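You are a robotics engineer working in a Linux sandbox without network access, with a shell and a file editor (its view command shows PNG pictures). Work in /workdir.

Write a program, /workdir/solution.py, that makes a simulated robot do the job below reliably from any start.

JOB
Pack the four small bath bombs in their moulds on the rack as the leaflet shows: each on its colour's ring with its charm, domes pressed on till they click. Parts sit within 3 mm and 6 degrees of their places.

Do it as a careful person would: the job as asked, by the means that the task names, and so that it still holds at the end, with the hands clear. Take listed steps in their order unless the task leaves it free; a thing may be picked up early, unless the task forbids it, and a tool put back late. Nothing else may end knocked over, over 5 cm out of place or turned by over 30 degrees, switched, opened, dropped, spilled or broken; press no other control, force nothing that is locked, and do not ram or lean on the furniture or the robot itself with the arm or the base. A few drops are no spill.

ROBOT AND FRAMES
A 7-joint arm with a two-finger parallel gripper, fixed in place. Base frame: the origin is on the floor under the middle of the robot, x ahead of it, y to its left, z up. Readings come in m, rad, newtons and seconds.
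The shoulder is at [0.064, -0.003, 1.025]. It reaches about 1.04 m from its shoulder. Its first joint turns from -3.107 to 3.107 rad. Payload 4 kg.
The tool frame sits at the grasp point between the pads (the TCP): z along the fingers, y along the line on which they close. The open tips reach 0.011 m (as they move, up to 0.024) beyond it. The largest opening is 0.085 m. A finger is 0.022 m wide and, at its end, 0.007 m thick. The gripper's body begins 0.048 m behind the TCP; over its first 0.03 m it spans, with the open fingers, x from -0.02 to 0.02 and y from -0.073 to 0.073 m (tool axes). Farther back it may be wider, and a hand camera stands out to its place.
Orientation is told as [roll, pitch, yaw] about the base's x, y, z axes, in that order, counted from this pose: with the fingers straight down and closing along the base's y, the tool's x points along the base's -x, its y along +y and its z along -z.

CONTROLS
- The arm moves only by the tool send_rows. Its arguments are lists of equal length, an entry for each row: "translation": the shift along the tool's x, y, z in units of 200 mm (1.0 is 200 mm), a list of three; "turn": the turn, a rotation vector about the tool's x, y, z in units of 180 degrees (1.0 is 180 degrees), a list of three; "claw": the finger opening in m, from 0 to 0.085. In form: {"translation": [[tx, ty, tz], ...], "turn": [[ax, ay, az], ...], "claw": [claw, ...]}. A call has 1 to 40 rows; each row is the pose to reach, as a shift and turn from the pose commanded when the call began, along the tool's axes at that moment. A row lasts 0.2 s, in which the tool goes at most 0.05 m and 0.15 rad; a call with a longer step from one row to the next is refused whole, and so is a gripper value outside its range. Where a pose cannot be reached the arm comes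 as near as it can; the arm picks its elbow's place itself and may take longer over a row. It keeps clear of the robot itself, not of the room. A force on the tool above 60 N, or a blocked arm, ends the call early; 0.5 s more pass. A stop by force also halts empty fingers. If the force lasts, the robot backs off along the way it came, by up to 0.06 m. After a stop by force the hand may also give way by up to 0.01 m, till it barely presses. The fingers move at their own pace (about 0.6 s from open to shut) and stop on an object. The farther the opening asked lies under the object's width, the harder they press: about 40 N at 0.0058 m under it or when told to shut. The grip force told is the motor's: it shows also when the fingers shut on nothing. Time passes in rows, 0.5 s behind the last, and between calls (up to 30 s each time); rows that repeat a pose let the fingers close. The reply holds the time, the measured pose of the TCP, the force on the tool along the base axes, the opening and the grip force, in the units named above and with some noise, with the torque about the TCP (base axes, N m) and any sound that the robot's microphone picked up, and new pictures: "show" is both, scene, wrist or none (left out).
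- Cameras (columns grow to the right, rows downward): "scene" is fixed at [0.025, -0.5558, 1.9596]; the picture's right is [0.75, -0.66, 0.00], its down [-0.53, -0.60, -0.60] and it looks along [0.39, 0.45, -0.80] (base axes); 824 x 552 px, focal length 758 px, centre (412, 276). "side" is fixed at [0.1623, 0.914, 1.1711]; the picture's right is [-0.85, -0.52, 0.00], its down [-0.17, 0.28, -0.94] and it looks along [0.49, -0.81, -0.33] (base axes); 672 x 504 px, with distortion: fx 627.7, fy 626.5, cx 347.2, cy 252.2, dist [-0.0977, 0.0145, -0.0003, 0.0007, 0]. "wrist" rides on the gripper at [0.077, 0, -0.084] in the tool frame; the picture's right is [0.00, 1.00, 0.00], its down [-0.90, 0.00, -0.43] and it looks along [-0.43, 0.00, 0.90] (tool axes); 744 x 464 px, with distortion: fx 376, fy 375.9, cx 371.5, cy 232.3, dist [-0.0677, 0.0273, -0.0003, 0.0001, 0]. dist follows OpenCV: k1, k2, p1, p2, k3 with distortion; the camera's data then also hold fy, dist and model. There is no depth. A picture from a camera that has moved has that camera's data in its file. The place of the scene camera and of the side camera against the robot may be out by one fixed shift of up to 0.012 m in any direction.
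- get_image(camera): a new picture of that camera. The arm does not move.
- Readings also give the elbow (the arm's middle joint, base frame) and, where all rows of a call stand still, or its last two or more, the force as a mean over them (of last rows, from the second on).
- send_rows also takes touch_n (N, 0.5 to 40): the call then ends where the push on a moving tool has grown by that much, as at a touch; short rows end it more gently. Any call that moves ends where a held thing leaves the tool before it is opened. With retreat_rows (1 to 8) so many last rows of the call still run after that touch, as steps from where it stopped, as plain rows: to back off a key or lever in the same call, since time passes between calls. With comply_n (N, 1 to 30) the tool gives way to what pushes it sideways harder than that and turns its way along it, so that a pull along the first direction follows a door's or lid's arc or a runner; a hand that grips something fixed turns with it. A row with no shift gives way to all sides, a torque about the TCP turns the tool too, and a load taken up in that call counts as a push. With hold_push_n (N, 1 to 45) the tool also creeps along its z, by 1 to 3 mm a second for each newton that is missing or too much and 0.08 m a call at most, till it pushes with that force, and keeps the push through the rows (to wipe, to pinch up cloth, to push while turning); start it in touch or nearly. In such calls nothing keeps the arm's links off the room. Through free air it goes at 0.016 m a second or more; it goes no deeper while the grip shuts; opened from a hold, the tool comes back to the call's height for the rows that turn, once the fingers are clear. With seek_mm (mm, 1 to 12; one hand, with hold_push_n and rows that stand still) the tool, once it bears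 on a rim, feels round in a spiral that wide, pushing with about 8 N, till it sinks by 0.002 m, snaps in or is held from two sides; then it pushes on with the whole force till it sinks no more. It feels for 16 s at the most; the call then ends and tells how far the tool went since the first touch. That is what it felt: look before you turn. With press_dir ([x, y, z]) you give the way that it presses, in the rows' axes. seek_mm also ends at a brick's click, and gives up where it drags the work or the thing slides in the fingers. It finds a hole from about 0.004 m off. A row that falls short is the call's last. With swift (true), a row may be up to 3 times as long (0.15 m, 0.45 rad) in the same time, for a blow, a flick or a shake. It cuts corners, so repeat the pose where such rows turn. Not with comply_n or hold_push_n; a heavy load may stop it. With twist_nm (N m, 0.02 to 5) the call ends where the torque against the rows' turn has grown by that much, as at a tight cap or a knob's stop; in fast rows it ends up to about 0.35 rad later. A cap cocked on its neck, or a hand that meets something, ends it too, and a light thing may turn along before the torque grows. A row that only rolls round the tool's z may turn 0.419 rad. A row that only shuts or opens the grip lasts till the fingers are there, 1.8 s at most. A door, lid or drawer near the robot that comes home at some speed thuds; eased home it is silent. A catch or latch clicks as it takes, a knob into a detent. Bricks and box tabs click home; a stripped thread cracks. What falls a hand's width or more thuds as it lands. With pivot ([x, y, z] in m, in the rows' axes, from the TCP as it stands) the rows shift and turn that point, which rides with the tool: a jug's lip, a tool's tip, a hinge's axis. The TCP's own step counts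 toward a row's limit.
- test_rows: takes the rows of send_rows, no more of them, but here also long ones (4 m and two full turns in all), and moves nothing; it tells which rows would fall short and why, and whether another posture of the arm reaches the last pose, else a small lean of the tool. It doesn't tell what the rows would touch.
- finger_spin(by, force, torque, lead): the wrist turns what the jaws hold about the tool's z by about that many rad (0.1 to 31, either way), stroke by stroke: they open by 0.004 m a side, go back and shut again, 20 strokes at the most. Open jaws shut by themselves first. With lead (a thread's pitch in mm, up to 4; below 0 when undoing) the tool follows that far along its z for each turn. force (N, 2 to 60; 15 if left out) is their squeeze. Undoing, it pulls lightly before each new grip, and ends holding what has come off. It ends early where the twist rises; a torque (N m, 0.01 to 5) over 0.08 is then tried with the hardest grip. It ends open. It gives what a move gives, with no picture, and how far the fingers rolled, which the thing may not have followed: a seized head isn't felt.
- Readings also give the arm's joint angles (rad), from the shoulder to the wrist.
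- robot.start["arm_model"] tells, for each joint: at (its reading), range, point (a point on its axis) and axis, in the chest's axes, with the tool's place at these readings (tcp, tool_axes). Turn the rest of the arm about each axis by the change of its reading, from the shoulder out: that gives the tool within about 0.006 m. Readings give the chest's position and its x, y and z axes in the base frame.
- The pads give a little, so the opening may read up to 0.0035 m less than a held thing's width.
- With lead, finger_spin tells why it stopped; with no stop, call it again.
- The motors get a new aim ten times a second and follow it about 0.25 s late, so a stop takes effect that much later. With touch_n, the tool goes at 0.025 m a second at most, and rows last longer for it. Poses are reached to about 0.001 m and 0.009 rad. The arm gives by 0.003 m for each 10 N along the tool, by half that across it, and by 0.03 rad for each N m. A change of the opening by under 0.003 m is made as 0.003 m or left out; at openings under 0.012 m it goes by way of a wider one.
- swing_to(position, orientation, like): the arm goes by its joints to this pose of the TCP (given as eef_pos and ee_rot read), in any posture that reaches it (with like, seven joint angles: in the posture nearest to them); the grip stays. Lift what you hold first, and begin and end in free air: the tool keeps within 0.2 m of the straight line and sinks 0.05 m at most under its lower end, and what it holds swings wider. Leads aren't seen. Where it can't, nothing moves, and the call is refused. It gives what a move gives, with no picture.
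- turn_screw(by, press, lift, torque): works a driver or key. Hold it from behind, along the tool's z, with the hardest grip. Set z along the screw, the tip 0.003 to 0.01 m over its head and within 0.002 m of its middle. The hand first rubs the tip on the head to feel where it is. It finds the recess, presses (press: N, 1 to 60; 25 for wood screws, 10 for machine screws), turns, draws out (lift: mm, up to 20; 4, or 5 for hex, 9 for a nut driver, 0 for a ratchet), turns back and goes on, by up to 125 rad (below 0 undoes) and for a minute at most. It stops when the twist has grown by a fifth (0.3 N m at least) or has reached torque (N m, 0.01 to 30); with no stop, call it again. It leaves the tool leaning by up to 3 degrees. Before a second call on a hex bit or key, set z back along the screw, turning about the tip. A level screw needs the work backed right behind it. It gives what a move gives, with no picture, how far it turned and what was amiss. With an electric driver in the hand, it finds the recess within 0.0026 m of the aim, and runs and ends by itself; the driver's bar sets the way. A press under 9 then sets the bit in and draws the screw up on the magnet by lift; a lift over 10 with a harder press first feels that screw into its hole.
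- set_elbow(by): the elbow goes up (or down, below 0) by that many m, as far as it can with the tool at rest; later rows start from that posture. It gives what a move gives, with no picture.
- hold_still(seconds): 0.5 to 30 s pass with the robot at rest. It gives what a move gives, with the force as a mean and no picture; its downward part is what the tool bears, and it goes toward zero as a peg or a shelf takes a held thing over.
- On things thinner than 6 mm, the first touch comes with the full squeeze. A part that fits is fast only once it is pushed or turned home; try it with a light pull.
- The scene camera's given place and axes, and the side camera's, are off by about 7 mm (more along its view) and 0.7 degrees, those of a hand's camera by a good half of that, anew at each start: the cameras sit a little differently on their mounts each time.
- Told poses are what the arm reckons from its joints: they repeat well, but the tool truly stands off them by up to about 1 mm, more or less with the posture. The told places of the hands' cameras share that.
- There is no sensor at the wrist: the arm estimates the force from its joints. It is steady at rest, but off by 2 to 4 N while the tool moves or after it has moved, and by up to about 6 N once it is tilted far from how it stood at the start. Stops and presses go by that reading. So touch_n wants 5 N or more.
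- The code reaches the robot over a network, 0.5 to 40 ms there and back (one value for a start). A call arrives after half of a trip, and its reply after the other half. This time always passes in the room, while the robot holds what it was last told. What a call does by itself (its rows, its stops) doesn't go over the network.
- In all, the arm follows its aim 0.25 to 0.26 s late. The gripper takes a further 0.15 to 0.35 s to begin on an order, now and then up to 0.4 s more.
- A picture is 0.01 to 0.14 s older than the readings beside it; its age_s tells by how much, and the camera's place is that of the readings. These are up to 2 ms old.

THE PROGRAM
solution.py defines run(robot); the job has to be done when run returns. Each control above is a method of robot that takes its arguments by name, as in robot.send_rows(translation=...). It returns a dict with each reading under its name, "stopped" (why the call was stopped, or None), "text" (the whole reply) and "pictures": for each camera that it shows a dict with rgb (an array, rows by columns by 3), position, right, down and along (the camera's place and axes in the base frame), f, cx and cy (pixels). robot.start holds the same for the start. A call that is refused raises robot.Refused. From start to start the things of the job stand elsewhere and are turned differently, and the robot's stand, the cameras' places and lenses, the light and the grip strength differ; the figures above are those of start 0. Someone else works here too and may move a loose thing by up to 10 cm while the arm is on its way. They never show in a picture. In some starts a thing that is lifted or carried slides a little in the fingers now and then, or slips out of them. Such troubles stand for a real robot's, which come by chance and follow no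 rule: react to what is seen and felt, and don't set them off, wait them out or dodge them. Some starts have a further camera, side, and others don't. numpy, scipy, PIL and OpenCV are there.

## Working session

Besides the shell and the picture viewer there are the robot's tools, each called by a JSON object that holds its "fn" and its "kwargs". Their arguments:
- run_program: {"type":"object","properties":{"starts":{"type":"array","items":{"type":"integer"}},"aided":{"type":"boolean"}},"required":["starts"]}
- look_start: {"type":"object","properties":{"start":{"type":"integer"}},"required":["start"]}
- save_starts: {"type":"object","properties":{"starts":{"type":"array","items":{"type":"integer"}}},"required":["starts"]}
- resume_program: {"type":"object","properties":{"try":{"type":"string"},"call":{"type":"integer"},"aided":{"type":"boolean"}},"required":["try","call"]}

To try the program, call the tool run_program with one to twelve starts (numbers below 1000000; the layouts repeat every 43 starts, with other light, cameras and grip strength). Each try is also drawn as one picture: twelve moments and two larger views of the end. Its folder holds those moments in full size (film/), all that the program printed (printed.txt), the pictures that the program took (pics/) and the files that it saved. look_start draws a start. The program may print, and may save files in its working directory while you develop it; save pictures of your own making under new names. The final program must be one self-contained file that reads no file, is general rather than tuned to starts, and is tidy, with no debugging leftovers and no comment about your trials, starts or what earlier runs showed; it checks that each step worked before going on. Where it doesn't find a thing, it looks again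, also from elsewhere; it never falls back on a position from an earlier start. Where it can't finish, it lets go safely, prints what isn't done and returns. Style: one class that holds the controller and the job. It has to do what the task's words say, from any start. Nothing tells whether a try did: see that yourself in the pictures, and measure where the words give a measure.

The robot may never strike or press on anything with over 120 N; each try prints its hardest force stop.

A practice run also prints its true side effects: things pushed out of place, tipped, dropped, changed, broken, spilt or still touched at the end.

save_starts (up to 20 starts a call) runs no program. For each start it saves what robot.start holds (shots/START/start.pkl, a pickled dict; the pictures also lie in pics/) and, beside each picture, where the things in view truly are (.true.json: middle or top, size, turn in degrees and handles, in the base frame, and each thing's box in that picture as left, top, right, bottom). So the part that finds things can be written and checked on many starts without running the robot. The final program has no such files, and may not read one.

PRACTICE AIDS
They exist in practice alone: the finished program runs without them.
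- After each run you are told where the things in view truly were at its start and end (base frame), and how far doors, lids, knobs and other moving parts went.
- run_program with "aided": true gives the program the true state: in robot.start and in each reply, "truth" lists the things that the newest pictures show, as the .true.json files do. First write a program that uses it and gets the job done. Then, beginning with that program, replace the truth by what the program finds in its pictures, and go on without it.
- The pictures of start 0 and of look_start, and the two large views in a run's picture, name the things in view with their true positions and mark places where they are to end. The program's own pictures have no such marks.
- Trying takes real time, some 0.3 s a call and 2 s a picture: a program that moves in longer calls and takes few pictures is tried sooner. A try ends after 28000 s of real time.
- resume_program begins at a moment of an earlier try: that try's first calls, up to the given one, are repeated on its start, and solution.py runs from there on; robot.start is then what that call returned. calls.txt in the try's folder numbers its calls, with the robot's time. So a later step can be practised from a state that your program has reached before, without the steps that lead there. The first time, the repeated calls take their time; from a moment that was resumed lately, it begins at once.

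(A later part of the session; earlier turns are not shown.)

```bash
cd /workdir && cat src/4_plan.py
```

```text
    # ------------------------------------------------------------------ planning views and grasps

    def look(self, target, distance, others=(), extent=(0.035, 0.035), without=None, slant=0.0, wrist=None):
        """Take a shot of a place, from another side than the other shots.

        extent is the half size of what should be in view, without the part that may stand in the line of sight;
        slant and wrist ask for a slant of the view and for an angle of the last joint.
        """
        ways = np.vstack([UP] + [circle(np.sin(angle), np.cos(angle), 12) for angle in np.array([15, 30, 45]) * DEG])
        yaw, pitch, outward = combinations(np.arange(0, 360, 15), [25, 12, 0], [0, 12, 25]).T * DEG
        hinge = unit(np.cross(target - SHOULDER, UP))
        turns = rot(outward[:, None] * hinge) @ rot(yaw[:, None] * UP) @ rot(pitch[:, None] * [0, 1, 0]) @ FINGERS_DOWN
        way, turn = combinations(range(len(ways)), range(len(turns))).astype(int).T
        ways, turns = ways[way], turns[turn]
        eyes = target + distance * ways
        places = eyes - turns @ CAMERA_AT
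        local = (target + circle(1.0, count=8) * [*extent, 0] - eyes[:, None]) @ turns @ CAMERA_AXES
        x, y = np.moveaxis(local[..., :2] / np.maximum(local[..., 2:], 1e-3), -1, 0)
        outside = np.max([abs(x) - 0.85, -0.55 - y, y - 0.2, 0 * x], 0)
        shade = np.linalg.norm((places - 0.11 * turns[:, :, 2] - target)[:, :2], axis=1)
        slack = self.slack(places, turns)
        unwanted = (0.3 if wrist is None else 5) * self.wrist_travel(places, turns, wrist)
        cost = (30 * outside.mean(1) + (x * x + y * y).mean(1) + 1.5 * np.exp(-(shade / 0.08) ** 2)
                + ((np.arccos(ways[:, 2]) - slant) / (50 * DEG if others else 25 * DEG)) ** 2 + 2 * ramp(slack, 1, 0.4)
                + unwanted + 0.5 * tilt(turns @ FINGERS_DOWN) ** 2)
        for shot in others:
            cost += 5 * np.exp(-(np.linalg.norm(ways - unit(shot.eye.p - target), axis=1) / 0.55) ** 2)
        best = np.argsort(np.where(slack > 0.4, cost, cost + 100))[:500]
        obstacles = self.obstacles(without)
        sight = target + ways[best, None] * np.arange(0.035, 0.12, 0.015)[:, None]
        cost = (cost[best] + 100 * (slack[best] <= 0.4) + 3 * ramp(self.gap(sight, obstacles).min(1), 0.012, -0.005)
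                + 200 * ramp(self.hand_gap(places[best], turns[best], OPEN, self.obstacles()), 0.015, -0.05)
                + 50 * ramp(self.hand_gap(places[best], turns[best], OPEN, self.keep_outs), 0.0, -0.05))
        k = best[cost.argmin()]
        self.travel(pose(places[k], turns[k]))
        return self.snap()

    def snap(self):
        """A shot from where the hand is, once it has come to rest."""
        still = [[0.0, 0.0, 0.0]]
        self.command(self.robot.send_rows, translation=still, turn=still, claw=[float(self.claw)], show="wrist")
        return self.develop(self.picture or self.robot.get_image(camera="wrist")["pictures"]["wrist"])

    def contacts(self, name, closing):
        """For each closing direction across a part: the outermost contacts (along, across), two on each side."""
        kind = self.kind(name)
        if kind != "charm":
            return np.tile(RADIUS[kind] * np.array([(1, 0), (1, 0), (-1, 0), (-1, 0)]), (len(closing), 1, 1))
        outline = self.charm_model(name).edges[0]
        along, across = closing @ outline.T, np.cross(UP, closing) @ outline.T
        found = []
        for side in (1, -1):
            extreme = side * (side * along).max(1)
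            touching = np.where(abs(along - extreme[:, None]) < 0.25 * MM, across, np.nan)
            found += [np.c_[extreme, np.nanmin(touching, 1)], np.c_[extreme, np.nanmax(touching, 1)]]
        return np.stack(found, 1)

    def grasps(self, part):
        """The ways to take a part where it lies: tool poses in the part's frame, with widths and costs."""
        charm = self.kind(part.name) == "charm"
        low, high = GRIP_BAND[self.kind(part.name)]
        spin, pitch = combinations(np.arange(0, 360, 5 if charm else 10), np.arange(-180, 180, 7.5)).T * DEG
        closing = np.c_[np.cos(spin), np.sin(spin), 0 * spin]
        across = np.cross(UP, closing)
        approach = -np.cos(pitch)[:, None] * UP + np.sin(pitch)[:, None] * across
        turns = np.stack([np.cross(closing, approach), closing, approach], -1)
        contacts = self.contacts(part.name, closing)
        width = contacts[:, 0, 0] - contacts[:, 2, 0]
        skew = np.maximum(contacts[:, 0, 1] - contacts[:, 3, 1], contacts[:, 2, 1] - contacts[:, 1, 1]).clip(0) / width
        points = contacts[..., :1] * closing[:, None] + contacts[..., 1:] * across[:, None] + UP * (low + high) / 2
        usable = ((approach @ part.R[2] < -np.cos(MOST_SLANT)) & (abs(closing @ part.R[2]) < 0.45) & (skew < 0.25)
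                  & (self.slack(part.p, part.R @ turns) > 0.2))
        depths = np.array([1.3, 0.8, 0.5, 0.15] + [1.9, -0.15] * charm) * (high - low) / 2
        shifts = np.array([-8, -4, 0, 4, 8] if charm else [0]) * MM
        k, depth, shift = combinations(np.flatnonzero(usable), depths, shifts).T
        k = k.astype(int)
        turns, width, points = turns[k], width[k], points[k]
        tips = points.mean(1) + turns[:, :, 2] * depth[:, None] + turns[:, :, 0] * shift[:, None]
        band = np.linspace(low - high, high - low, 16)[:, None] / 2 * UP
        on_pad = (points[:, :, None] + band - tips[:, None, None]) @ turns[:, None]
        behind_tip = -on_pad[..., 2] * (abs(on_pad[..., 0]) < 10 * MM)
        cover = np.minimum((behind_tip > 0).mean(2) * (high - low), 2 * behind_tip.max(2)).min(1)
        cost = ((skew[k] / 0.12) ** 2 + (np.maximum(8 * MM - cover, 0) / (2.5 * MM)) ** 2 + (shift / (8 * MM)) ** 2
                + 0.5 * (tilt(turns @ FINGERS_DOWN) / (45 * DEG)) ** 2)
        keep = cover > 2.9 * MM
        places = tips - turns[:, :, 2] * self.tip(width)[:, None]
        found = Record(p=places[keep], R=turns[keep], width=width[keep], cost=cost[keep])
        if charm and abs(part.R[2, 2]) < 0.6:
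            return Record(**{key: np.concatenate([vars(found)[key], more])
                             for key, more in vars(self.face_grasps()).items()})
        return found

    def face_grasps(self):
        """The ways to take a charm that lies on its edge by its face and the end of its peg."""
        spin, side, depth, shift = combinations(np.arange(0, 360, 7.5) * DEG, [-1, 1], np.arange(-1.5, 5, 1.5) * MM,
                                                np.arange(-8, 9, 4) * MM).T
        approach, closing = np.c_[np.cos(spin), np.sin(spin), 0 * spin], side[:, None] * UP
        across, width = np.cross(closing, approach), PLATE + PEG_LENGTH
        return Record(p=approach * (depth - self.tip(width))[:, None] + across * shift[:, None],
                      R=np.stack([across, closing, approach], -1), width=width + 0 * spin,
                      cost=4 + (depth / (3 * MM) - 1.5) ** 2 + (shift / (6 * MM)) ** 2)

    def pose_cost(self, places, turns):
        """The cost of tool poses: their slant, how near the arm's limits they are, and whether the like was blocked."""
        slack, slant, blocked = self.slack(places, turns), tilt(turns @ FINGERS_DOWN), False
        for snag in self.snags:
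            alike = (turns * snag.R).sum((-2, -1)) > 1 + 2 * np.cos(20 * DEG)
            blocked = blocked | alike & (np.linalg.norm(places - snag.p, axis=-1) < 25 * MM)
        cost = (slant / (25 * DEG)) ** 2 + 2 * ramp(slack, 1, 0.45) + 25 * blocked
        return np.where((slack > 0.45) & (slant < MOST_SLANT), cost, np.inf)

    def room_cost(self, places, turns, width, spare, obstacles):
        """The cost of how near the hand comes to things, with the fingers on a part and open round it."""
        near = [thing for thing in obstacles if self.gap(places[::20], [thing]).min() < 0.13]
        gap = np.minimum(self.hand_gap(places, turns, width, near), self.hand_gap(places, turns, width + spare, near))
        return (np.where(gap > 0.3 * MM, 4 * ramp(gap, 3 * MM, 0) ** 2 + 0.5 * ramp(gap, 8 * MM, 0), np.inf)
                + 20 * ramp(self.hand_gap(places, turns, width + spare, self.keep_outs), 0, -0.03))

    def surface_points(self, name):
        """Points that span a part, in its own frame."""
        kind = self.kind(name)
        if kind == "charm":
            return self.charm_model(name).corners
        return np.vstack([circle(radius * MM, z * MM, 12) for radius, z in OUTER_CIRCLES[kind]])

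    def seat_targets(self, part, seat):
        """Poses on the seat, each with its turns; a charm may also go in turned wrongly, to be taken again."""
        period = 360 / SYMMETRY.get(part.name, 24)
        yaws = np.union1d(np.arange(0, 360, period), np.arange(0, 360, 15))
        costs = np.where(yaws % period == 0, 0, np.inf if self.on_seat(part, seat) else 8)
        return [Record(p=seat.p, R=seat.R, yaws=yaws * DEG, costs=costs + lift / MM, lift=lift, seated=True)
                for lift in np.array([0, 1.5, 3, 5]) * MM]

    def free_spot(self, part, obstacles):
        """The roomiest place to put a part down for a while: along the tray's middle, or where it is."""
        spots = np.append(part.p[:2], self.table + TRAY_FLOOR)[None]
        if self.tray:
            lane = combinations([17 * MM], np.arange(-0.1, 0.11, 0.025), [TRAY_FLOOR - TRAY_RIM])
            spots = np.vstack([spots, placed(self.tray, lane)])
        rim = circle(RADIUS[self.kind(part.name)], 10 * MM, 12)
        room = (np.minimum(self.gap(spots[:, None] + rim, obstacles).min(1), 5 * MM)
                + 0.1 * np.minimum(self.gap(spots + UP * 0.05, obstacles), 0.04)
                - 0.003 * np.linalg.norm(spots - SHOULDER, axis=1) - MM * (np.arange(len(spots)) == 0))
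        return spots[room.argmax()]

    def lean_at_rest(self, name, R):
        """The lean that a part let go with these axes is left with; a charm topples till its weight is lowest."""
        points, up = self.surface_points(name) - UP * PLATE / 3, R[2]
        for _ in range(60 if name in SYMMETRY else 0):
            near = unit(up + 0.05 * self.directions(40))
            up = near[(points @ near.T).min(0).argmax()]
        return np.arccos(np.clip(min(up[2], R[2, 2]), -1, 1))

    def rest_targets(self, part, spot, R, costs):
        """Poses on a free spot with these axes, turned about the vertical at these costs."""
        return [Record(p=spot - UP * (self.surface_points(part.name) @ R[2]).min(), R=R, yaws=REST_YAWS, lift=lift,
                       costs=np.broadcast_to(DETOUR + costs + lift / (2 * MM), len(REST_YAWS)), seated=False)
                for lift in (0, 3 * MM, 6 * MM)]

    def rated_grasps(self, part, obstacles):
        """A part's grasps, with the cost of getting there and how far the fingers may open round it."""
        grasps = self.grasps(part)
        places, turns = placed(part, grasps.p), part.R @ grasps.R
        grasps.cost += self.pose_cost(places, turns) + 0.1 * self.wrist_travel(places, turns)
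        grasps.spare = np.zeros(len(places))
        usable = np.flatnonzero(np.isfinite(grasps.cost))
        for k in np.array_split(usable, len(usable) // 1000 + 1) if len(usable) else []:
            wide, narrow = (self.room_cost(places[k], turns[k], grasps.width[k], spare, obstacles) for spare in SPARES)
            grasps.cost[k] += np.minimum(wide, narrow + 1)
            grasps.spare[k] = np.where(wide < narrow + 1, *SPARES)
        return grasps

    def plan(self, part, seat):
        """The cheapest grasp and target for a part: on its seat, else more upright on a free spot.

        If neither comes easily, it may also just be turned about, so that the next grasp can take it to its seat.
        """
        obstacles = self.obstacles(part)
        grasps, spot = self.rated_grasps(part, obstacles), self.free_spot(part, obstacles)
        seats = self.seat_targets(part, seat)
        turns = [np.eye(3)] + [rot([lean, 0, 0]) @ rot(UP * spin) for lean, spin in
                               combinations([45, 75, 82, 90], np.arange(0, 360, 15)) * DEG
                               if lean < tilt(part.R) - 20 * DEG]
        best = self.cheapest(grasps, seats, obstacles)
        for R in turns if best.cost > DETOUR else []:
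            leaning = self.rest_targets(part, spot, R, self.lean_at_rest(part.name, R) / (4 * DEG))
            best = self.cheapest(grasps, leaning, obstacles, best)
        if best.cost > 2 * DETOUR and tilt(part.R) < 2 * MOST_SLANT:
            place = self.rest_targets(part, spot, part.R, 0)[0].p
            turned = (Record(name=part.name, p=place, R=rot(UP * yaw) @ part.R) for yaw in REST_YAWS)
            onward = [self.cheapest(self.rated_grasps(then, obstacles), seats, obstacles).cost for then in turned]
            turning = self.rest_targets(part, spot, part.R, 0.7 * np.minimum(onward, 60))
            best = self.cheapest(grasps, turning, obstacles, best)
        return best if best.grasp else None

    def cheapest(self, grasps, targets, obstacles, best=None):
        """The cheapest plan with these grasps and targets, or the best so far if none beats it."""
        best = best or Record(cost=1e3, grasp=None)
        for target in targets:
            slant = tilt(target.R @ grasps.R @ FINGERS_DOWN)
            hopeful = (slant < MOST_SLANT) & (grasps.cost + target.costs.min() < best.cost)
            if hopeful.any():
                chosen = Record(**{key: values[hopeful] for key, values in vars(grasps).items()})
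                best = self.pair_up(chosen, target, obstacles, best)
        return best

    def pair_up(self, grasps, target, obstacles, best):
        """Improve on a plan with some grasp and some turn of this target; pairs are checked from the likeliest on."""
        plumb = target.p - UP * np.arange(0, 0.08, 0.004)[:, None]
        beneath = [thing for thing in obstacles if self.gap(plumb, [thing]).min() < 0]
        offsets, turns, middle = grasps.p @ target.R.T, target.R @ grasps.R, target.p + UP * target.lift
        spins = rot(target.yaws[:, None] * UP)
        places, spun = middle + offsets @ np.swapaxes(spins, 1, 2), spins[:, None] @ turns
        costs = grasps.cost + target.costs[:, None] + self.pose_cost(places, spun)
        bounds = costs + self.room_cost(middle + offsets, turns, grasps.width, RELEASE, beneath)
        order = np.argsort(bounds, axis=None)
        for start in range(0, min(len(order), 30000), 500):
            t, g = np.unravel_index(order[start:start + 500], costs.shape)
            if bounds[t[0], g[0]] > best.cost - 0.3:
                break
            total = costs[t, g] + self.room_cost(places[t, g], spun[t, g], grasps.width[g], RELEASE, obstacles)
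            t, g = t[total.argmin()], g[total.argmin()]
            if total.min() < best.cost:
                goal = Record(p=target.p, R=spins[t] @ target.R, lift=target.lift, seated=target.seated)
                best = Record(grasp=pose(grasps.p[g], grasps.R[g]), width=grasps.width[g], spare=grasps.spare[g],
                              target=goal, cost=total.min())
        return best
```

```bash
cd /workdir && sed -n 1,240p src/5_job.py
```

```text
    # ------------------------------------------------------------------ finding things

    def lookouts(self):
        """Shots from high over the table, a stretch at a time."""
        for y, yaw in ((0.0, -20), (0.2, -10), (-0.25, -45), (0.35, 10), (-0.1, -100)):
            self.travel(pose([0.56 - 0.2 * abs(y), y, SHOULDER[2] + 0.075],
                             rot(UP * yaw * DEG) @ rot([0, 5 * DEG, 0]) @ FINGERS_DOWN))
            yield self.snap()

    def survey(self):
        """Find the rack and the leaflet, and what to keep out of. False if there is no rack to be seen."""
        for shot in self.lookouts():
            if self.rack is None:
                rack = self.spot_rack(shot, self.table + np.arange(-0.045, 0.09, 0.03))
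                if rack is None:
                    continue
                self.rack, first = self.fit_rack(shot, rack, 0.03)[0], shot
                self.balance_white([shot], self.rack)
                self.table = self.rack.p[2] - RACK_HEIGHT
            self.leaflet = self.spot_leaflet(shot)
            if self.leaflet:
                break
        if self.rack is None:
            return False
        self.keep_outs = [self.block(pose(self.rack.p + [ahead + 0.5, left, 0]), [0.5, half], height, 0.06)
                          for ahead, left, half, height in KEEP_OUTS]
        self.calibrate([first])
        return True

    def calibrate(self, shots):
        """Measure the camera's errors on the rings, and the table's height by touching the rack's middle."""
        for _ in range(3):
            for distance, wrist in zip([0.3, 0.22] * 4, np.linspace(2.6, -2.3, 8)):
                shots.append(self.look(self.rack.p, distance, shots[1:], (0.085, 0.085), wrist=wrist))
                self.track_rack(shots[-1:])
            for leeway in (30 * MM, 1.5 * MM):
                shots = [shot for shot in shots if (rack := self.locate_rack(shot))
                         and np.linalg.norm(rack.p - self.rack.p) < leeway] or shots[-1:]
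                self.rack, support = self.fit_errors(shots, self.rack, 0.02)
            if support > 0.6 and len(shots) > 6:
                break
        seen, self.table = pose(self.rack.p, self.rack.R), self.rack.p[2] - RACK_HEIGHT
        self.balance_white(shots, seen)
        height = self.feel(0 * UP, 12 * MM)
        if height is not None and abs(height) < 6 * MM:
            seen.p[2] += height - abs(self.tool.R[2, :2]) @ [11 * MM, 7 * MM]
            self.fit_errors(shots, seen, 0.1 * MM)
            self.rack.p[2], self.table = seen.p[2], seen.p[2] - RACK_HEIGHT
        self.rise(0.03)

    def feel(self, spot, beyond):
        """Bring the shut fingertips down on a spot in the rack's frame. Gives how far over it they touch, or None."""
        point = placed(self.rack, spot)
        yaw, outward = combinations(np.arange(0, 360, 15), np.arange(0, 30, 2)).T * DEG
        turns = rot(outward[:, None] * unit(np.cross(point - SHOULDER, UP))) @ rot(yaw[:, None] * UP) @ FINGERS_DOWN
        places = point - self.tip(0) * turns[:, :, 2]
        k = np.argmin(self.pose_cost(places, turns) + self.room_cost(places + 0.02 * UP, turns, 0, 0, self.obstacles())
                      + 0.01 * self.wrist_travel(places, turns))
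        if not self.come_over(pose(places[k] + 0.03 * UP, turns[k]), 0.0):
            return None
        goal = pose(placed(self.rack, spot) - self.tip(0) * self.tool.R[:, 2], self.tool.R)
        if self.move(pose(goal.p + 0.01 * UP, goal.R), touch_n=TOUCH_N):
            self.move(pose(goal.p - beyond * UP, goal.R), 2 * MM, touch_n=TOUCH_N)
        height = self.tool.p[2] - goal.p[2]
        return height if self.stopped or height > 3 * MM - beyond else None

    def come_over(self, goal, opening=OPEN):
        """Go to a pose over the rack, following the rack if it is moved meanwhile. Gives a shot from there, or None."""
        local, looked = joined(inverse(self.rack), goal), False
        for _ in range(5):
            if not self.travel(joined(self.rack, local), opening):
                break
            shot = self.snap()
            if not self.track_rack([shot]) and not looked:
                looked = self.find_rack_again()
            elif np.linalg.norm(placed(self.rack, local.p) - self.tool.p) < 8 * MM:
                return shot
        return None

    def carry_along(self, old, new, half):
        """A rack or tray has moved: so have the parts on it."""
        change = joined(new, inverse(old))
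        for part in self.parts:
            if (abs((part.p - old.p) @ old.R)[:2] < half).all() and not (self.held and part is self.held.part):
                vars(part).update(vars(joined(change, part)))

    def locate_rack(self, shot):
        """The rack's pose in a shot, near where it was or anywhere else; None if the shot does not show it."""
        rack, support = self.fit_rack(shot, self.rack)
        if support < 0.4:
            rack = self.spot_rack(shot, [self.rack.p[2]])
            rack, support = self.fit_rack(shot, rack) if rack else (None, 0)
        return rack if support >= 0.4 else None

    def track_rack(self, shots):
        """Find the rack anew in the last of these shots that shows it. False if none does."""
        for shot in reversed(shots):
            if rack := self.locate_rack(shot):
                self.carry_along(self.rack, rack, RACK_HALF)
                self.rack = rack
                return True
        return False

    def find_rack_again(self):
        """The rack is not in the hand's view any more: look for it from above, then from high up."""
        return (self.track_rack([self.look(self.rack.p, 0.32, extent=(0.12, 0.12))])
                or any(self.track_rack([shot]) for shot in self.lookouts()))

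    def track_tray(self, shot):
        tray = self.tray and self.fit_tray(shot, self.tray) or self.spot_tray(shot)
        if tray and self.tray:
            self.carry_along(self.tray, tray, TRAY_HALF)
        self.tray = tray or self.tray

    def stations(self):
        return [np.append(self.rack.p[:2] + shift, self.table) for shift in STATIONS]

    def take_stock(self, middle, wanted=None):
        """Look at a stretch of the table from two sides and note the loose parts; gives doubtful ones of one name."""
        shots, finds, doubtful = [], [], []
        for distance in (0.35, 0.32):
            shots.append(self.look(middle, distance, shots, (0.11, 0.19)))
        if middle[1] > self.rack.p[1] + 0.1:
            self.track_tray(shots[0])
        self.parts = [part for part in self.parts if part.name not in RIMS or self.is_packed(part)
                      or np.linalg.norm((part.p - middle)[:2] / [0.09, 0.17]) > 1]
        for name in dict.fromkeys(self.part_name(*step) for step in STEPS if step not in self.packed):
            for place in self.spot_parts(name, shots, middle, 0.25):
                found = self.fit_part(name, shots, pose(place), LOOSE, search=True)
                if found and found.support > 0.7 and getattr(found, "misfit", 0) < 1.6:
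                    finds.append((found.support + found.sure, Record(name=name, p=found.p, R=found.R)))
                    if name not in RIMS and self.is_plausible(name, found.p):
                        break
                elif name == wanted:
                    doubtful.append(Record(name=name, **vars(pose(place))))
        for _, part in sorted(finds, key=lambda find: -find[0]):
            if self.is_plausible(part.name, part.p):
                self.note(part)
        return [part for part in doubtful if self.is_plausible(wanted, part.p)][:3]

    def is_plausible(self, name, places):
        """Whether a loose part can lie at these places: at a likely height, and where no other thing is."""
        height = places[..., 2] - self.table - HALF_HEIGHT[self.kind(name)]
        likely = (height > -6 * MM) & (height < np.where(self.on_rack(places, 30 * MM), 72 * MM, 30 * MM))
        if self.leaflet:
            local = (places - self.leaflet.p) @ self.leaflet.R
            likely &= (local[..., 2] > 10 * MM) | (abs(local[..., 0] - LEAFLET_MIDDLE[0]) > LEAFLET_HALF[0])
        for part in self.parts:
            if name in RIMS and part.name in RIMS and (part.name != name or self.is_packed(part)):
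                apart = places - part.p
                likely &= (np.linalg.norm(apart[..., :2], axis=-1) > 45 * MM) | (apart[..., 2] > 18 * MM)
                if (name, part.name) == ("dome", "cup"):
                    likely &= np.linalg.norm(apart - UP * (RIMS["cup"][1] - RIMS["dome"][1]), axis=-1) > 25 * MM
        return likely

    def note(self, part):
        """Enter a part in the list, in place of what was known of it."""
        self.parts = [other for other in self.parts if other.name != part.name or self.is_packed(other)
                      or part.name in RIMS and np.linalg.norm(other.p - part.p) > 30 * MM] + [part]

    def is_packed(self, part):
        return any(part is other for other in self.packed.values())

    def on_rack(self, places, margin=10 * MM):
        return (abs((places - self.rack.p) @ self.rack.R)[..., :2] < RACK_HALF + margin).all(-1)

    def inspect(self, part, settled=False, again=2):
        """Measure a part from close by; a settled one is known to a few millimetres. False if it is not there.

        A part that turns up elsewhere may have been moved between two shots, so it is measured again.
        """
        shots, found, name = [], None, part.name
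        while len(shots) < (6 if name in SYMMETRY else 4) and not self.is_sure(found):
            guess = found or part
            shots.append(self.look(guess.p, 0.18, shots, without=part, slant=30 * DEG * (name == "dome")))
            if len(shots) == 1 and self.on_rack(part.p):
                self.track_rack(shots)
            if len(shots) < 2 + (name in SYMMETRY and not settled):
                continue
            found = self.fit_part(name, shots, part, NEAR) if settled else None
            if not self.is_sure(found):
                places = self.spot_parts(name, shots, guess.p, 0.03) + [guess.p]
                found = self.fit_part(name, shots, pose(places[0], guess.R), LOOSE, search=True) or found
            if name in RIMS and not self.is_sure(found):
                found = self.spot_fallen(name, shots, guess.p) or found
            if found and not self.is_plausible(name, found.p) or not (found or places[1:]):
                return False
        if found is None or name in RIMS and not found.sure:
            return False
        moved = np.linalg.norm((found.p - part.p)[:2]) > 12 * MM
        part.p, part.R = found.p, found.R
        return self.inspect(part, again=again - 1) if moved and again else True

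    @staticmethod
    def is_sure(found):
        return found is not None and found.sure

    def find(self, name, near):
        """The loose part of this name that is nearest to a place, measured afresh; None if none is found anywhere."""
        near = near.copy()
        for station in [None, near] + self.stations():
            doubtful = [] if station is None else self.take_stock(np.append(station[:2], self.table), name)
            known = [part for part in self.parts if part.name == name and not self.is_packed(part)]
            for part in sorted(known, key=lambda other: np.linalg.norm(other.p - near)) + doubtful:
                there = self.inspect(part)
                self.parts = [other for other in self.parts if other is not part]
                if there:
                    self.note(part)
                    return part
                if station is None:
                    near[:] = part.p
                    break
        return None

    # ------------------------------------------------------------------ handling

    def seat(self, name, colour):
        return joined(self.rack, pose(RINGS[colour] + UP * SEAT_HEIGHT[self.kind(name)]))

    @staticmethod
    def on_seat(part, seat):
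        return np.linalg.norm(part.p - seat.p) < 6 * MM and tilt(part.R) < 20 * DEG

    def misplacement(self, part, colour):
        """How far a part is from its seat, as a share of what is allowed; height and lean are the least sure."""
        seat = self.seat(part.name, colour)
        return max(np.linalg.norm((part.p - seat.p) * [1, 1, 0.75]) / PLACE_TOLERANCE,
                   self.turn_between(part.name, seat.R, part.R, 0.55) / TURN_TOLERANCE)

    @staticmethod
    def way_out(tool):
        """The steepest way up that runs along the pads."""
        return unit(UP - tool.R[:, 1] * tool.R[2, 1])

    def back_off(self, part):
        self.move(pose(self.tool.p + self.way_out(self.tool) * self.depth(part), self.tool.R), 8 * MM)

    def depth(self, part):
        """From how far above the hand comes down slowly on a part."""
        return 2 * HALF_HEIGHT[self.kind(part.name)] + 10 * MM
```

```bash
cd /workdir && sed -n 241,460p src/5_job.py; cat tmp/mk.py
```

```text
    def is_still_there(self, part):
        seen = self.fit_part(part.name, [self.snap()], part, SHIFTED)
        return seen is not None and np.linalg.norm(seen.p - part.p) < 2.5 * MM

    def see_in_hand(self, shot):
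        """Measure how the held part sits in the fingers now; one shot does not tell a round part's lean."""
        local = Record(**{**vars(shot), "eye": joined(inverse(self.tool), shot.eye)})
        name = self.held.part.name
        seen = self.fit_part(name, [local], self.held.pose, RIM_IN_HAND if name in RIMS else IN_HAND)
        if self.is_sure(seen):
            self.held.pose = pose(seen.p, seen.R if name in SYMMETRY else self.held.pose.R)

    def pick(self, part, plan, wary):
        """Close the fingers on a part. False if it has been moved meanwhile or is not felt between them."""
        goal = joined(part, plan.grasp)
        if not self.travel(pose(goal.p + self.way_out(goal) * self.depth(part), goal.R), plan.width + plan.spare):
            return False
        self.move(goal, 5 * MM, touch_n=TOUCH_N)
        expected = joined(inverse(self.tool), part)
        if np.linalg.norm(self.tool.p - goal.p) > 2.5 * MM:
            self.snags.append(goal)
        elif not wary or self.is_still_there(part):
            self.set_claw(plan.width - SQUEEZE)
            if self.grip > 8 and abs(self.width - plan.width) < 4.5 * MM:
                expected.p[1] = inverse(plan.grasp).p[1]
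                self.held = Record(part=part, pose=expected, width=max(plan.width, self.width),
                                   points=placed(expected, self.surface_points(part.name)))
                return True
            self.set_claw(plan.width + plan.spare)
        self.back_off(part)
        return False

    def holding(self):
        """Whether the part is still between the fingers; if not, it is noted as lying a little way back."""
        if self.held and (self.grip < 4 or "left the tool" in (self.stopped or "")):
            print(f"The {self.held.part.name} slipped out of the fingers.")
            behind = (self.came_from - self.tool.p)[:2]
            behind = unit(behind) * min(np.linalg.norm(behind), 0.025)
            vars(self.held.part).update(vars(pose(np.append(self.tool.p[:2] + behind, self.table + 0.03))))
            self.held = None
        return self.held is not None

    def put(self, target, colour):
        """Carry the held part to its target and let go of it there. False unless it now sits on its seat."""
        part = self.held.part
        seated = target.seated and self.put_on_seat(target, colour)
        if not seated and self.holding():
            self.lay_down(Record(p=part.p, R=part.R, lift=0) if target.seated else target)
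        if not self.holding():
            return False
        self.let_go()
        return seated

    def over(self, target):
        """The tool's pose with the held part some way above a target."""
        goal = joined(target, inverse(self.held.pose))
        return pose(goal.p + UP * self.depth(self.held.part), goal.R)

    def put_on_seat(self, target, colour):
        """Lower the held part into its seat, or a little to each side if it meets an edge. False if it stays out."""
        name, turn = self.held.part.name, self.rack.R.T @ target.R
        for nudge in [0 * UP, 0 * UP] + list(circle(1.3 * MM, count=4)):
            shot = self.holding() and self.come_over(self.over(pose(self.aim(name, colour), self.rack.R @ turn)))
            if self.holding() and shot:
                self.see_in_hand(shot)
                if self.set_down(pose(self.aim(name, colour) + nudge, self.rack.R @ turn), target.lift):
                    return True
        return False

    def lay_down(self, target):
        """Set the held part down on a spot off the rack, or where it hangs if the arm does not get there."""
        for _ in range(2):
            if self.holding() and self.travel(self.over(target)) and self.holding():
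                self.see_in_hand(self.snap())
                self.set_down(target, target.lift)
                return
        if self.holding():
            self.lower()

    def lower(self):
        """Bring the held part straight down till it rests on something."""
        height = placed(self.tool, self.held.points)[:, 2].min() - self.table
        self.move(pose(self.tool.p - UP * height, self.tool.R), touch_n=TOUCH_N)

    def let_go(self):
        held, self.held = self.held, None
        vars(held.part).update(vars(joined(self.tool, held.pose)))
        self.set_claw(held.width + RELEASE)
        self.back_off(held.part)

    def aim(self, name, colour):
        """Where a part has to go: a charm's peg aims between its seat and the hole of the ball."""
        seat = self.seat(name, colour).p
        if name in SYMMETRY:
            seat[:2] += 0.6 * (placed(self.packed["ball", colour], UP * BALL_RADIUS / 2) - seat)[:2]
        return seat

    def set_down(self, target, lift):
        """Lower the held part on its target, or to within lift of it. False if it meets something sooner."""
        turn = target.R @ self.held.pose.R.T
        goal = pose(target.p - turn @ self.held.pose.p, turn)
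        above = pose(goal.p + UP * 12 * MM, goal.R)
        for _ in range(3):
            self.move(above, 5 * MM, touch_n=TOUCH_N)
            if self.stopped or np.linalg.norm((self.tool.p - above.p)[:2]) < 0.5 * MM:
                break
        if not self.stopped:
            self.move(pose(goal.p + UP * (lift - 1.5 * MM), goal.R), 2 * MM, touch_n=TOUCH_N)
        if self.tool.p[2] - goal.p[2] > max(lift + 3 * MM, SETTLES_FROM[self.kind(self.held.part.name)]):
            self.snags.append(goal)
            return False
        return True

    def press(self, dome, colour):
        """Feel for a dome on its seat, and press it with the shut fingertips till it clicks. False if it is gone."""
        clicks = self.clicks
        height = self.feel(RINGS[colour] + UP * (SEAT_HEIGHT["dome"] + HALF_HEIGHT["dome"]), 8 * MM)
        if height is not None:
            dome.p, dome.R = self.seat("dome", colour).p + UP * max(height, 0), self.rack.R
            spot = pose(self.tool.p - PRESS_DRIFT * unit((self.tool.p - SHOULDER) * [1, 1, 0]), self.tool.R)
            rest = self.force[2]
            for _ in range(14 if height < 6 * MM else 0):
                if self.clicks > clicks or self.force[2] - rest > PRESS_N or not self.move(
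                        pose(np.append(spot.p[:2], self.tool.p[2] - PRESS_STEP), spot.R)):
                    break
        self.rise(0.05)
        return height is not None

    # ------------------------------------------------------------------ the job

    @staticmethod
    def part_name(stage, colour):
        return {"ball": colour + " ball", "charm": CHARMS[colour]}.get(stage, stage)

    def bring(self, stage, colour):
        """Get one part on its seat, and a dome pressed on. False if that did not work out."""
        name, part, balked, clicks = self.part_name(stage, colour), None, 0, self.clicks
        near = self.tray.p if self.tray and stage not in RIMS else self.seat(name, colour).p
        self.snags = []
        for attempt in range(ATTEMPTS + 1):
            part = part or self.find(name, near)
            if part is None:
                return False
            good_enough = min(0.7 + 0.04 * attempt + 0.12 * balked, 1)
            if self.clicks > clicks if stage == "dome" else self.misplacement(part, colour) < good_enough:
                self.packed[stage, colour] = part
                return True
            plan = self.plan(part, self.seat(name, colour))
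            if attempt == ATTEMPTS or balked > (5 if plan else 1):
                return False
            wary = balked < 2 and not (stage == "dome" and self.on_rack(part.p))
            picked = plan is not None and self.pick(part, plan, wary)
            balked = 0 if picked else balked + 1
            settled = picked and self.put(plan.target, colour)
            seat, near = self.seat(name, colour), part.p
            if stage == "dome":
                on_ring = np.linalg.norm((near - seat.p)[:2]) < 25 * MM
                known = self.clicks > clicks or on_ring and self.press(part, colour)
            else:
                known = settled and self.inspect(part, True)
            part = part if known else None
        return False

    def review(self, stage):
        """Look over a finished step; a part that has left its seat since counts as loose again."""
        shots = []
        for _ in range(2):
            shots.append(self.look(self.rack.p + UP * SEAT_HEIGHT[stage], 0.22, shots, (0.07, 0.07)))
        self.track_rack(shots)
        for colour in CHARMS:
            part = self.packed[stage, colour]
            seen = self.fit_part(part.name, shots, part, NEAR)
            if seen is None or self.misplacement(Record(name=part.name, p=seen.p, R=seen.R), colour) > 0.8:
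                del self.packed[stage, colour]
                if self.inspect(part, True) and self.misplacement(part, colour) < 1:
                    self.packed[stage, colour] = part

    def finish(self, stage):
        """Do one step of the leaflet on all four rings, the far ones first. False if one is left without its part."""
        for _ in range(3):
            todo = [colour for colour in CHARMS if (stage, colour) not in self.packed]
            todo.sort(key=lambda colour: -self.seat(stage, colour).p[0])
            brought = [self.bring(stage, colour) for colour in todo]
            if not any(brought):
                break
            if all(brought) and stage != "dome":
                self.review(stage)
            if all((stage, colour) in self.packed for colour in CHARMS):
                self.parts = [part for part in self.parts if self.is_packed(part) or self.kind(part.name) != stage]
                return True
        return False

    def pack(self):
        self.go_home()
        if self.survey():
            for station in self.stations()[:2]:
                self.take_stock(station)
            for stage in STAGES:
                if not self.finish(stage):
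                    break

    def run(self):
        try:
            self.pack()
        except (ArithmeticError, ValueError, cv2.error) as error:
            print("A measurement could not be worked out:", error)
        if self.holding():
            self.lower()
            self.let_go()
        self.go_home()
        self.set_claw(OPEN)
        undone = [f"{stage} on the {colour} ring" for stage, colour in STEPS if (stage, colour) not in self.packed]
        print("Not done: " + ", ".join(undone) if undone else "All four bath bombs are packed.")


def run(robot):
    BathBombPacker(robot).run()
import glob,sys
def source(): return ''.join(open(f).read().rstrip('\n')+'\n\n' for f in sorted(glob.glob('/workdir/src/[0-9]_*.py'))).rstrip('\n')+'\n'
if __name__=='__main__':
    s=source()
    if 'dbg' in sys.argv[1:]: s+=open('/workdir/tmp/dbg.py').read().replace('#SETTINGS','\n'.join(sys.argv[2:]))
    open('/workdir/solution.py','w').write(s); compile(s,'solution.py','exec'); print(len(s.splitlines()),'lines')
```

```bash
cd /workdir && rm -rf tmp/src_v041 && cp -r src tmp/src_v041 && python -m tmp.mk && cp solution.py tmp/solution_v041.py && awk 'length>120' solution.py | wc -l && grep -nE "open\(|pickle|truth|trace\.txt|imwrite" solution.py; tail -5 solution.py; python -m tmp.smoke 029_start53 60 | tail -3; rm -f trace.txt log.pkl; python -m pyflakes solution.py 2>&1 | head; python - <<'E'
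for s in range(300,345): print(s, s%43, end=' | ')
E
```

```text
1655 lines
0
        print("Not done: " + ", ".join(undone) if undone else "All four bath bombs are packed.")


def run(robot):
    BathBombPacker(robot).run()
stopped at 61

python3.13: No module named pyflakes
300 42 | 301 0 | 302 1 | 303 2 | 304 3 | 305 4 | 306 5 | 307 6 | 308 7 | 309 8 | 310 9 | 311 10 | 312 11 | 313 12 | 314 13 | 315 14 | 316 15 | 317 16 | 318 17 | 319 18 | 320 19 | 321 20 | 322 21 | 323 22 | 324 23 | 325 24 | 326 25 | 327 26 | 328 27 | 329 28 | 330 29 | 331 30 | 332 31 | 333 32 | 334 33 | 335 34 | 336 35 | 337 36 | 338 37 | 339 38 | 340 39 | 341 40 | 342 41 | 343 42 | 344 0 | 
```

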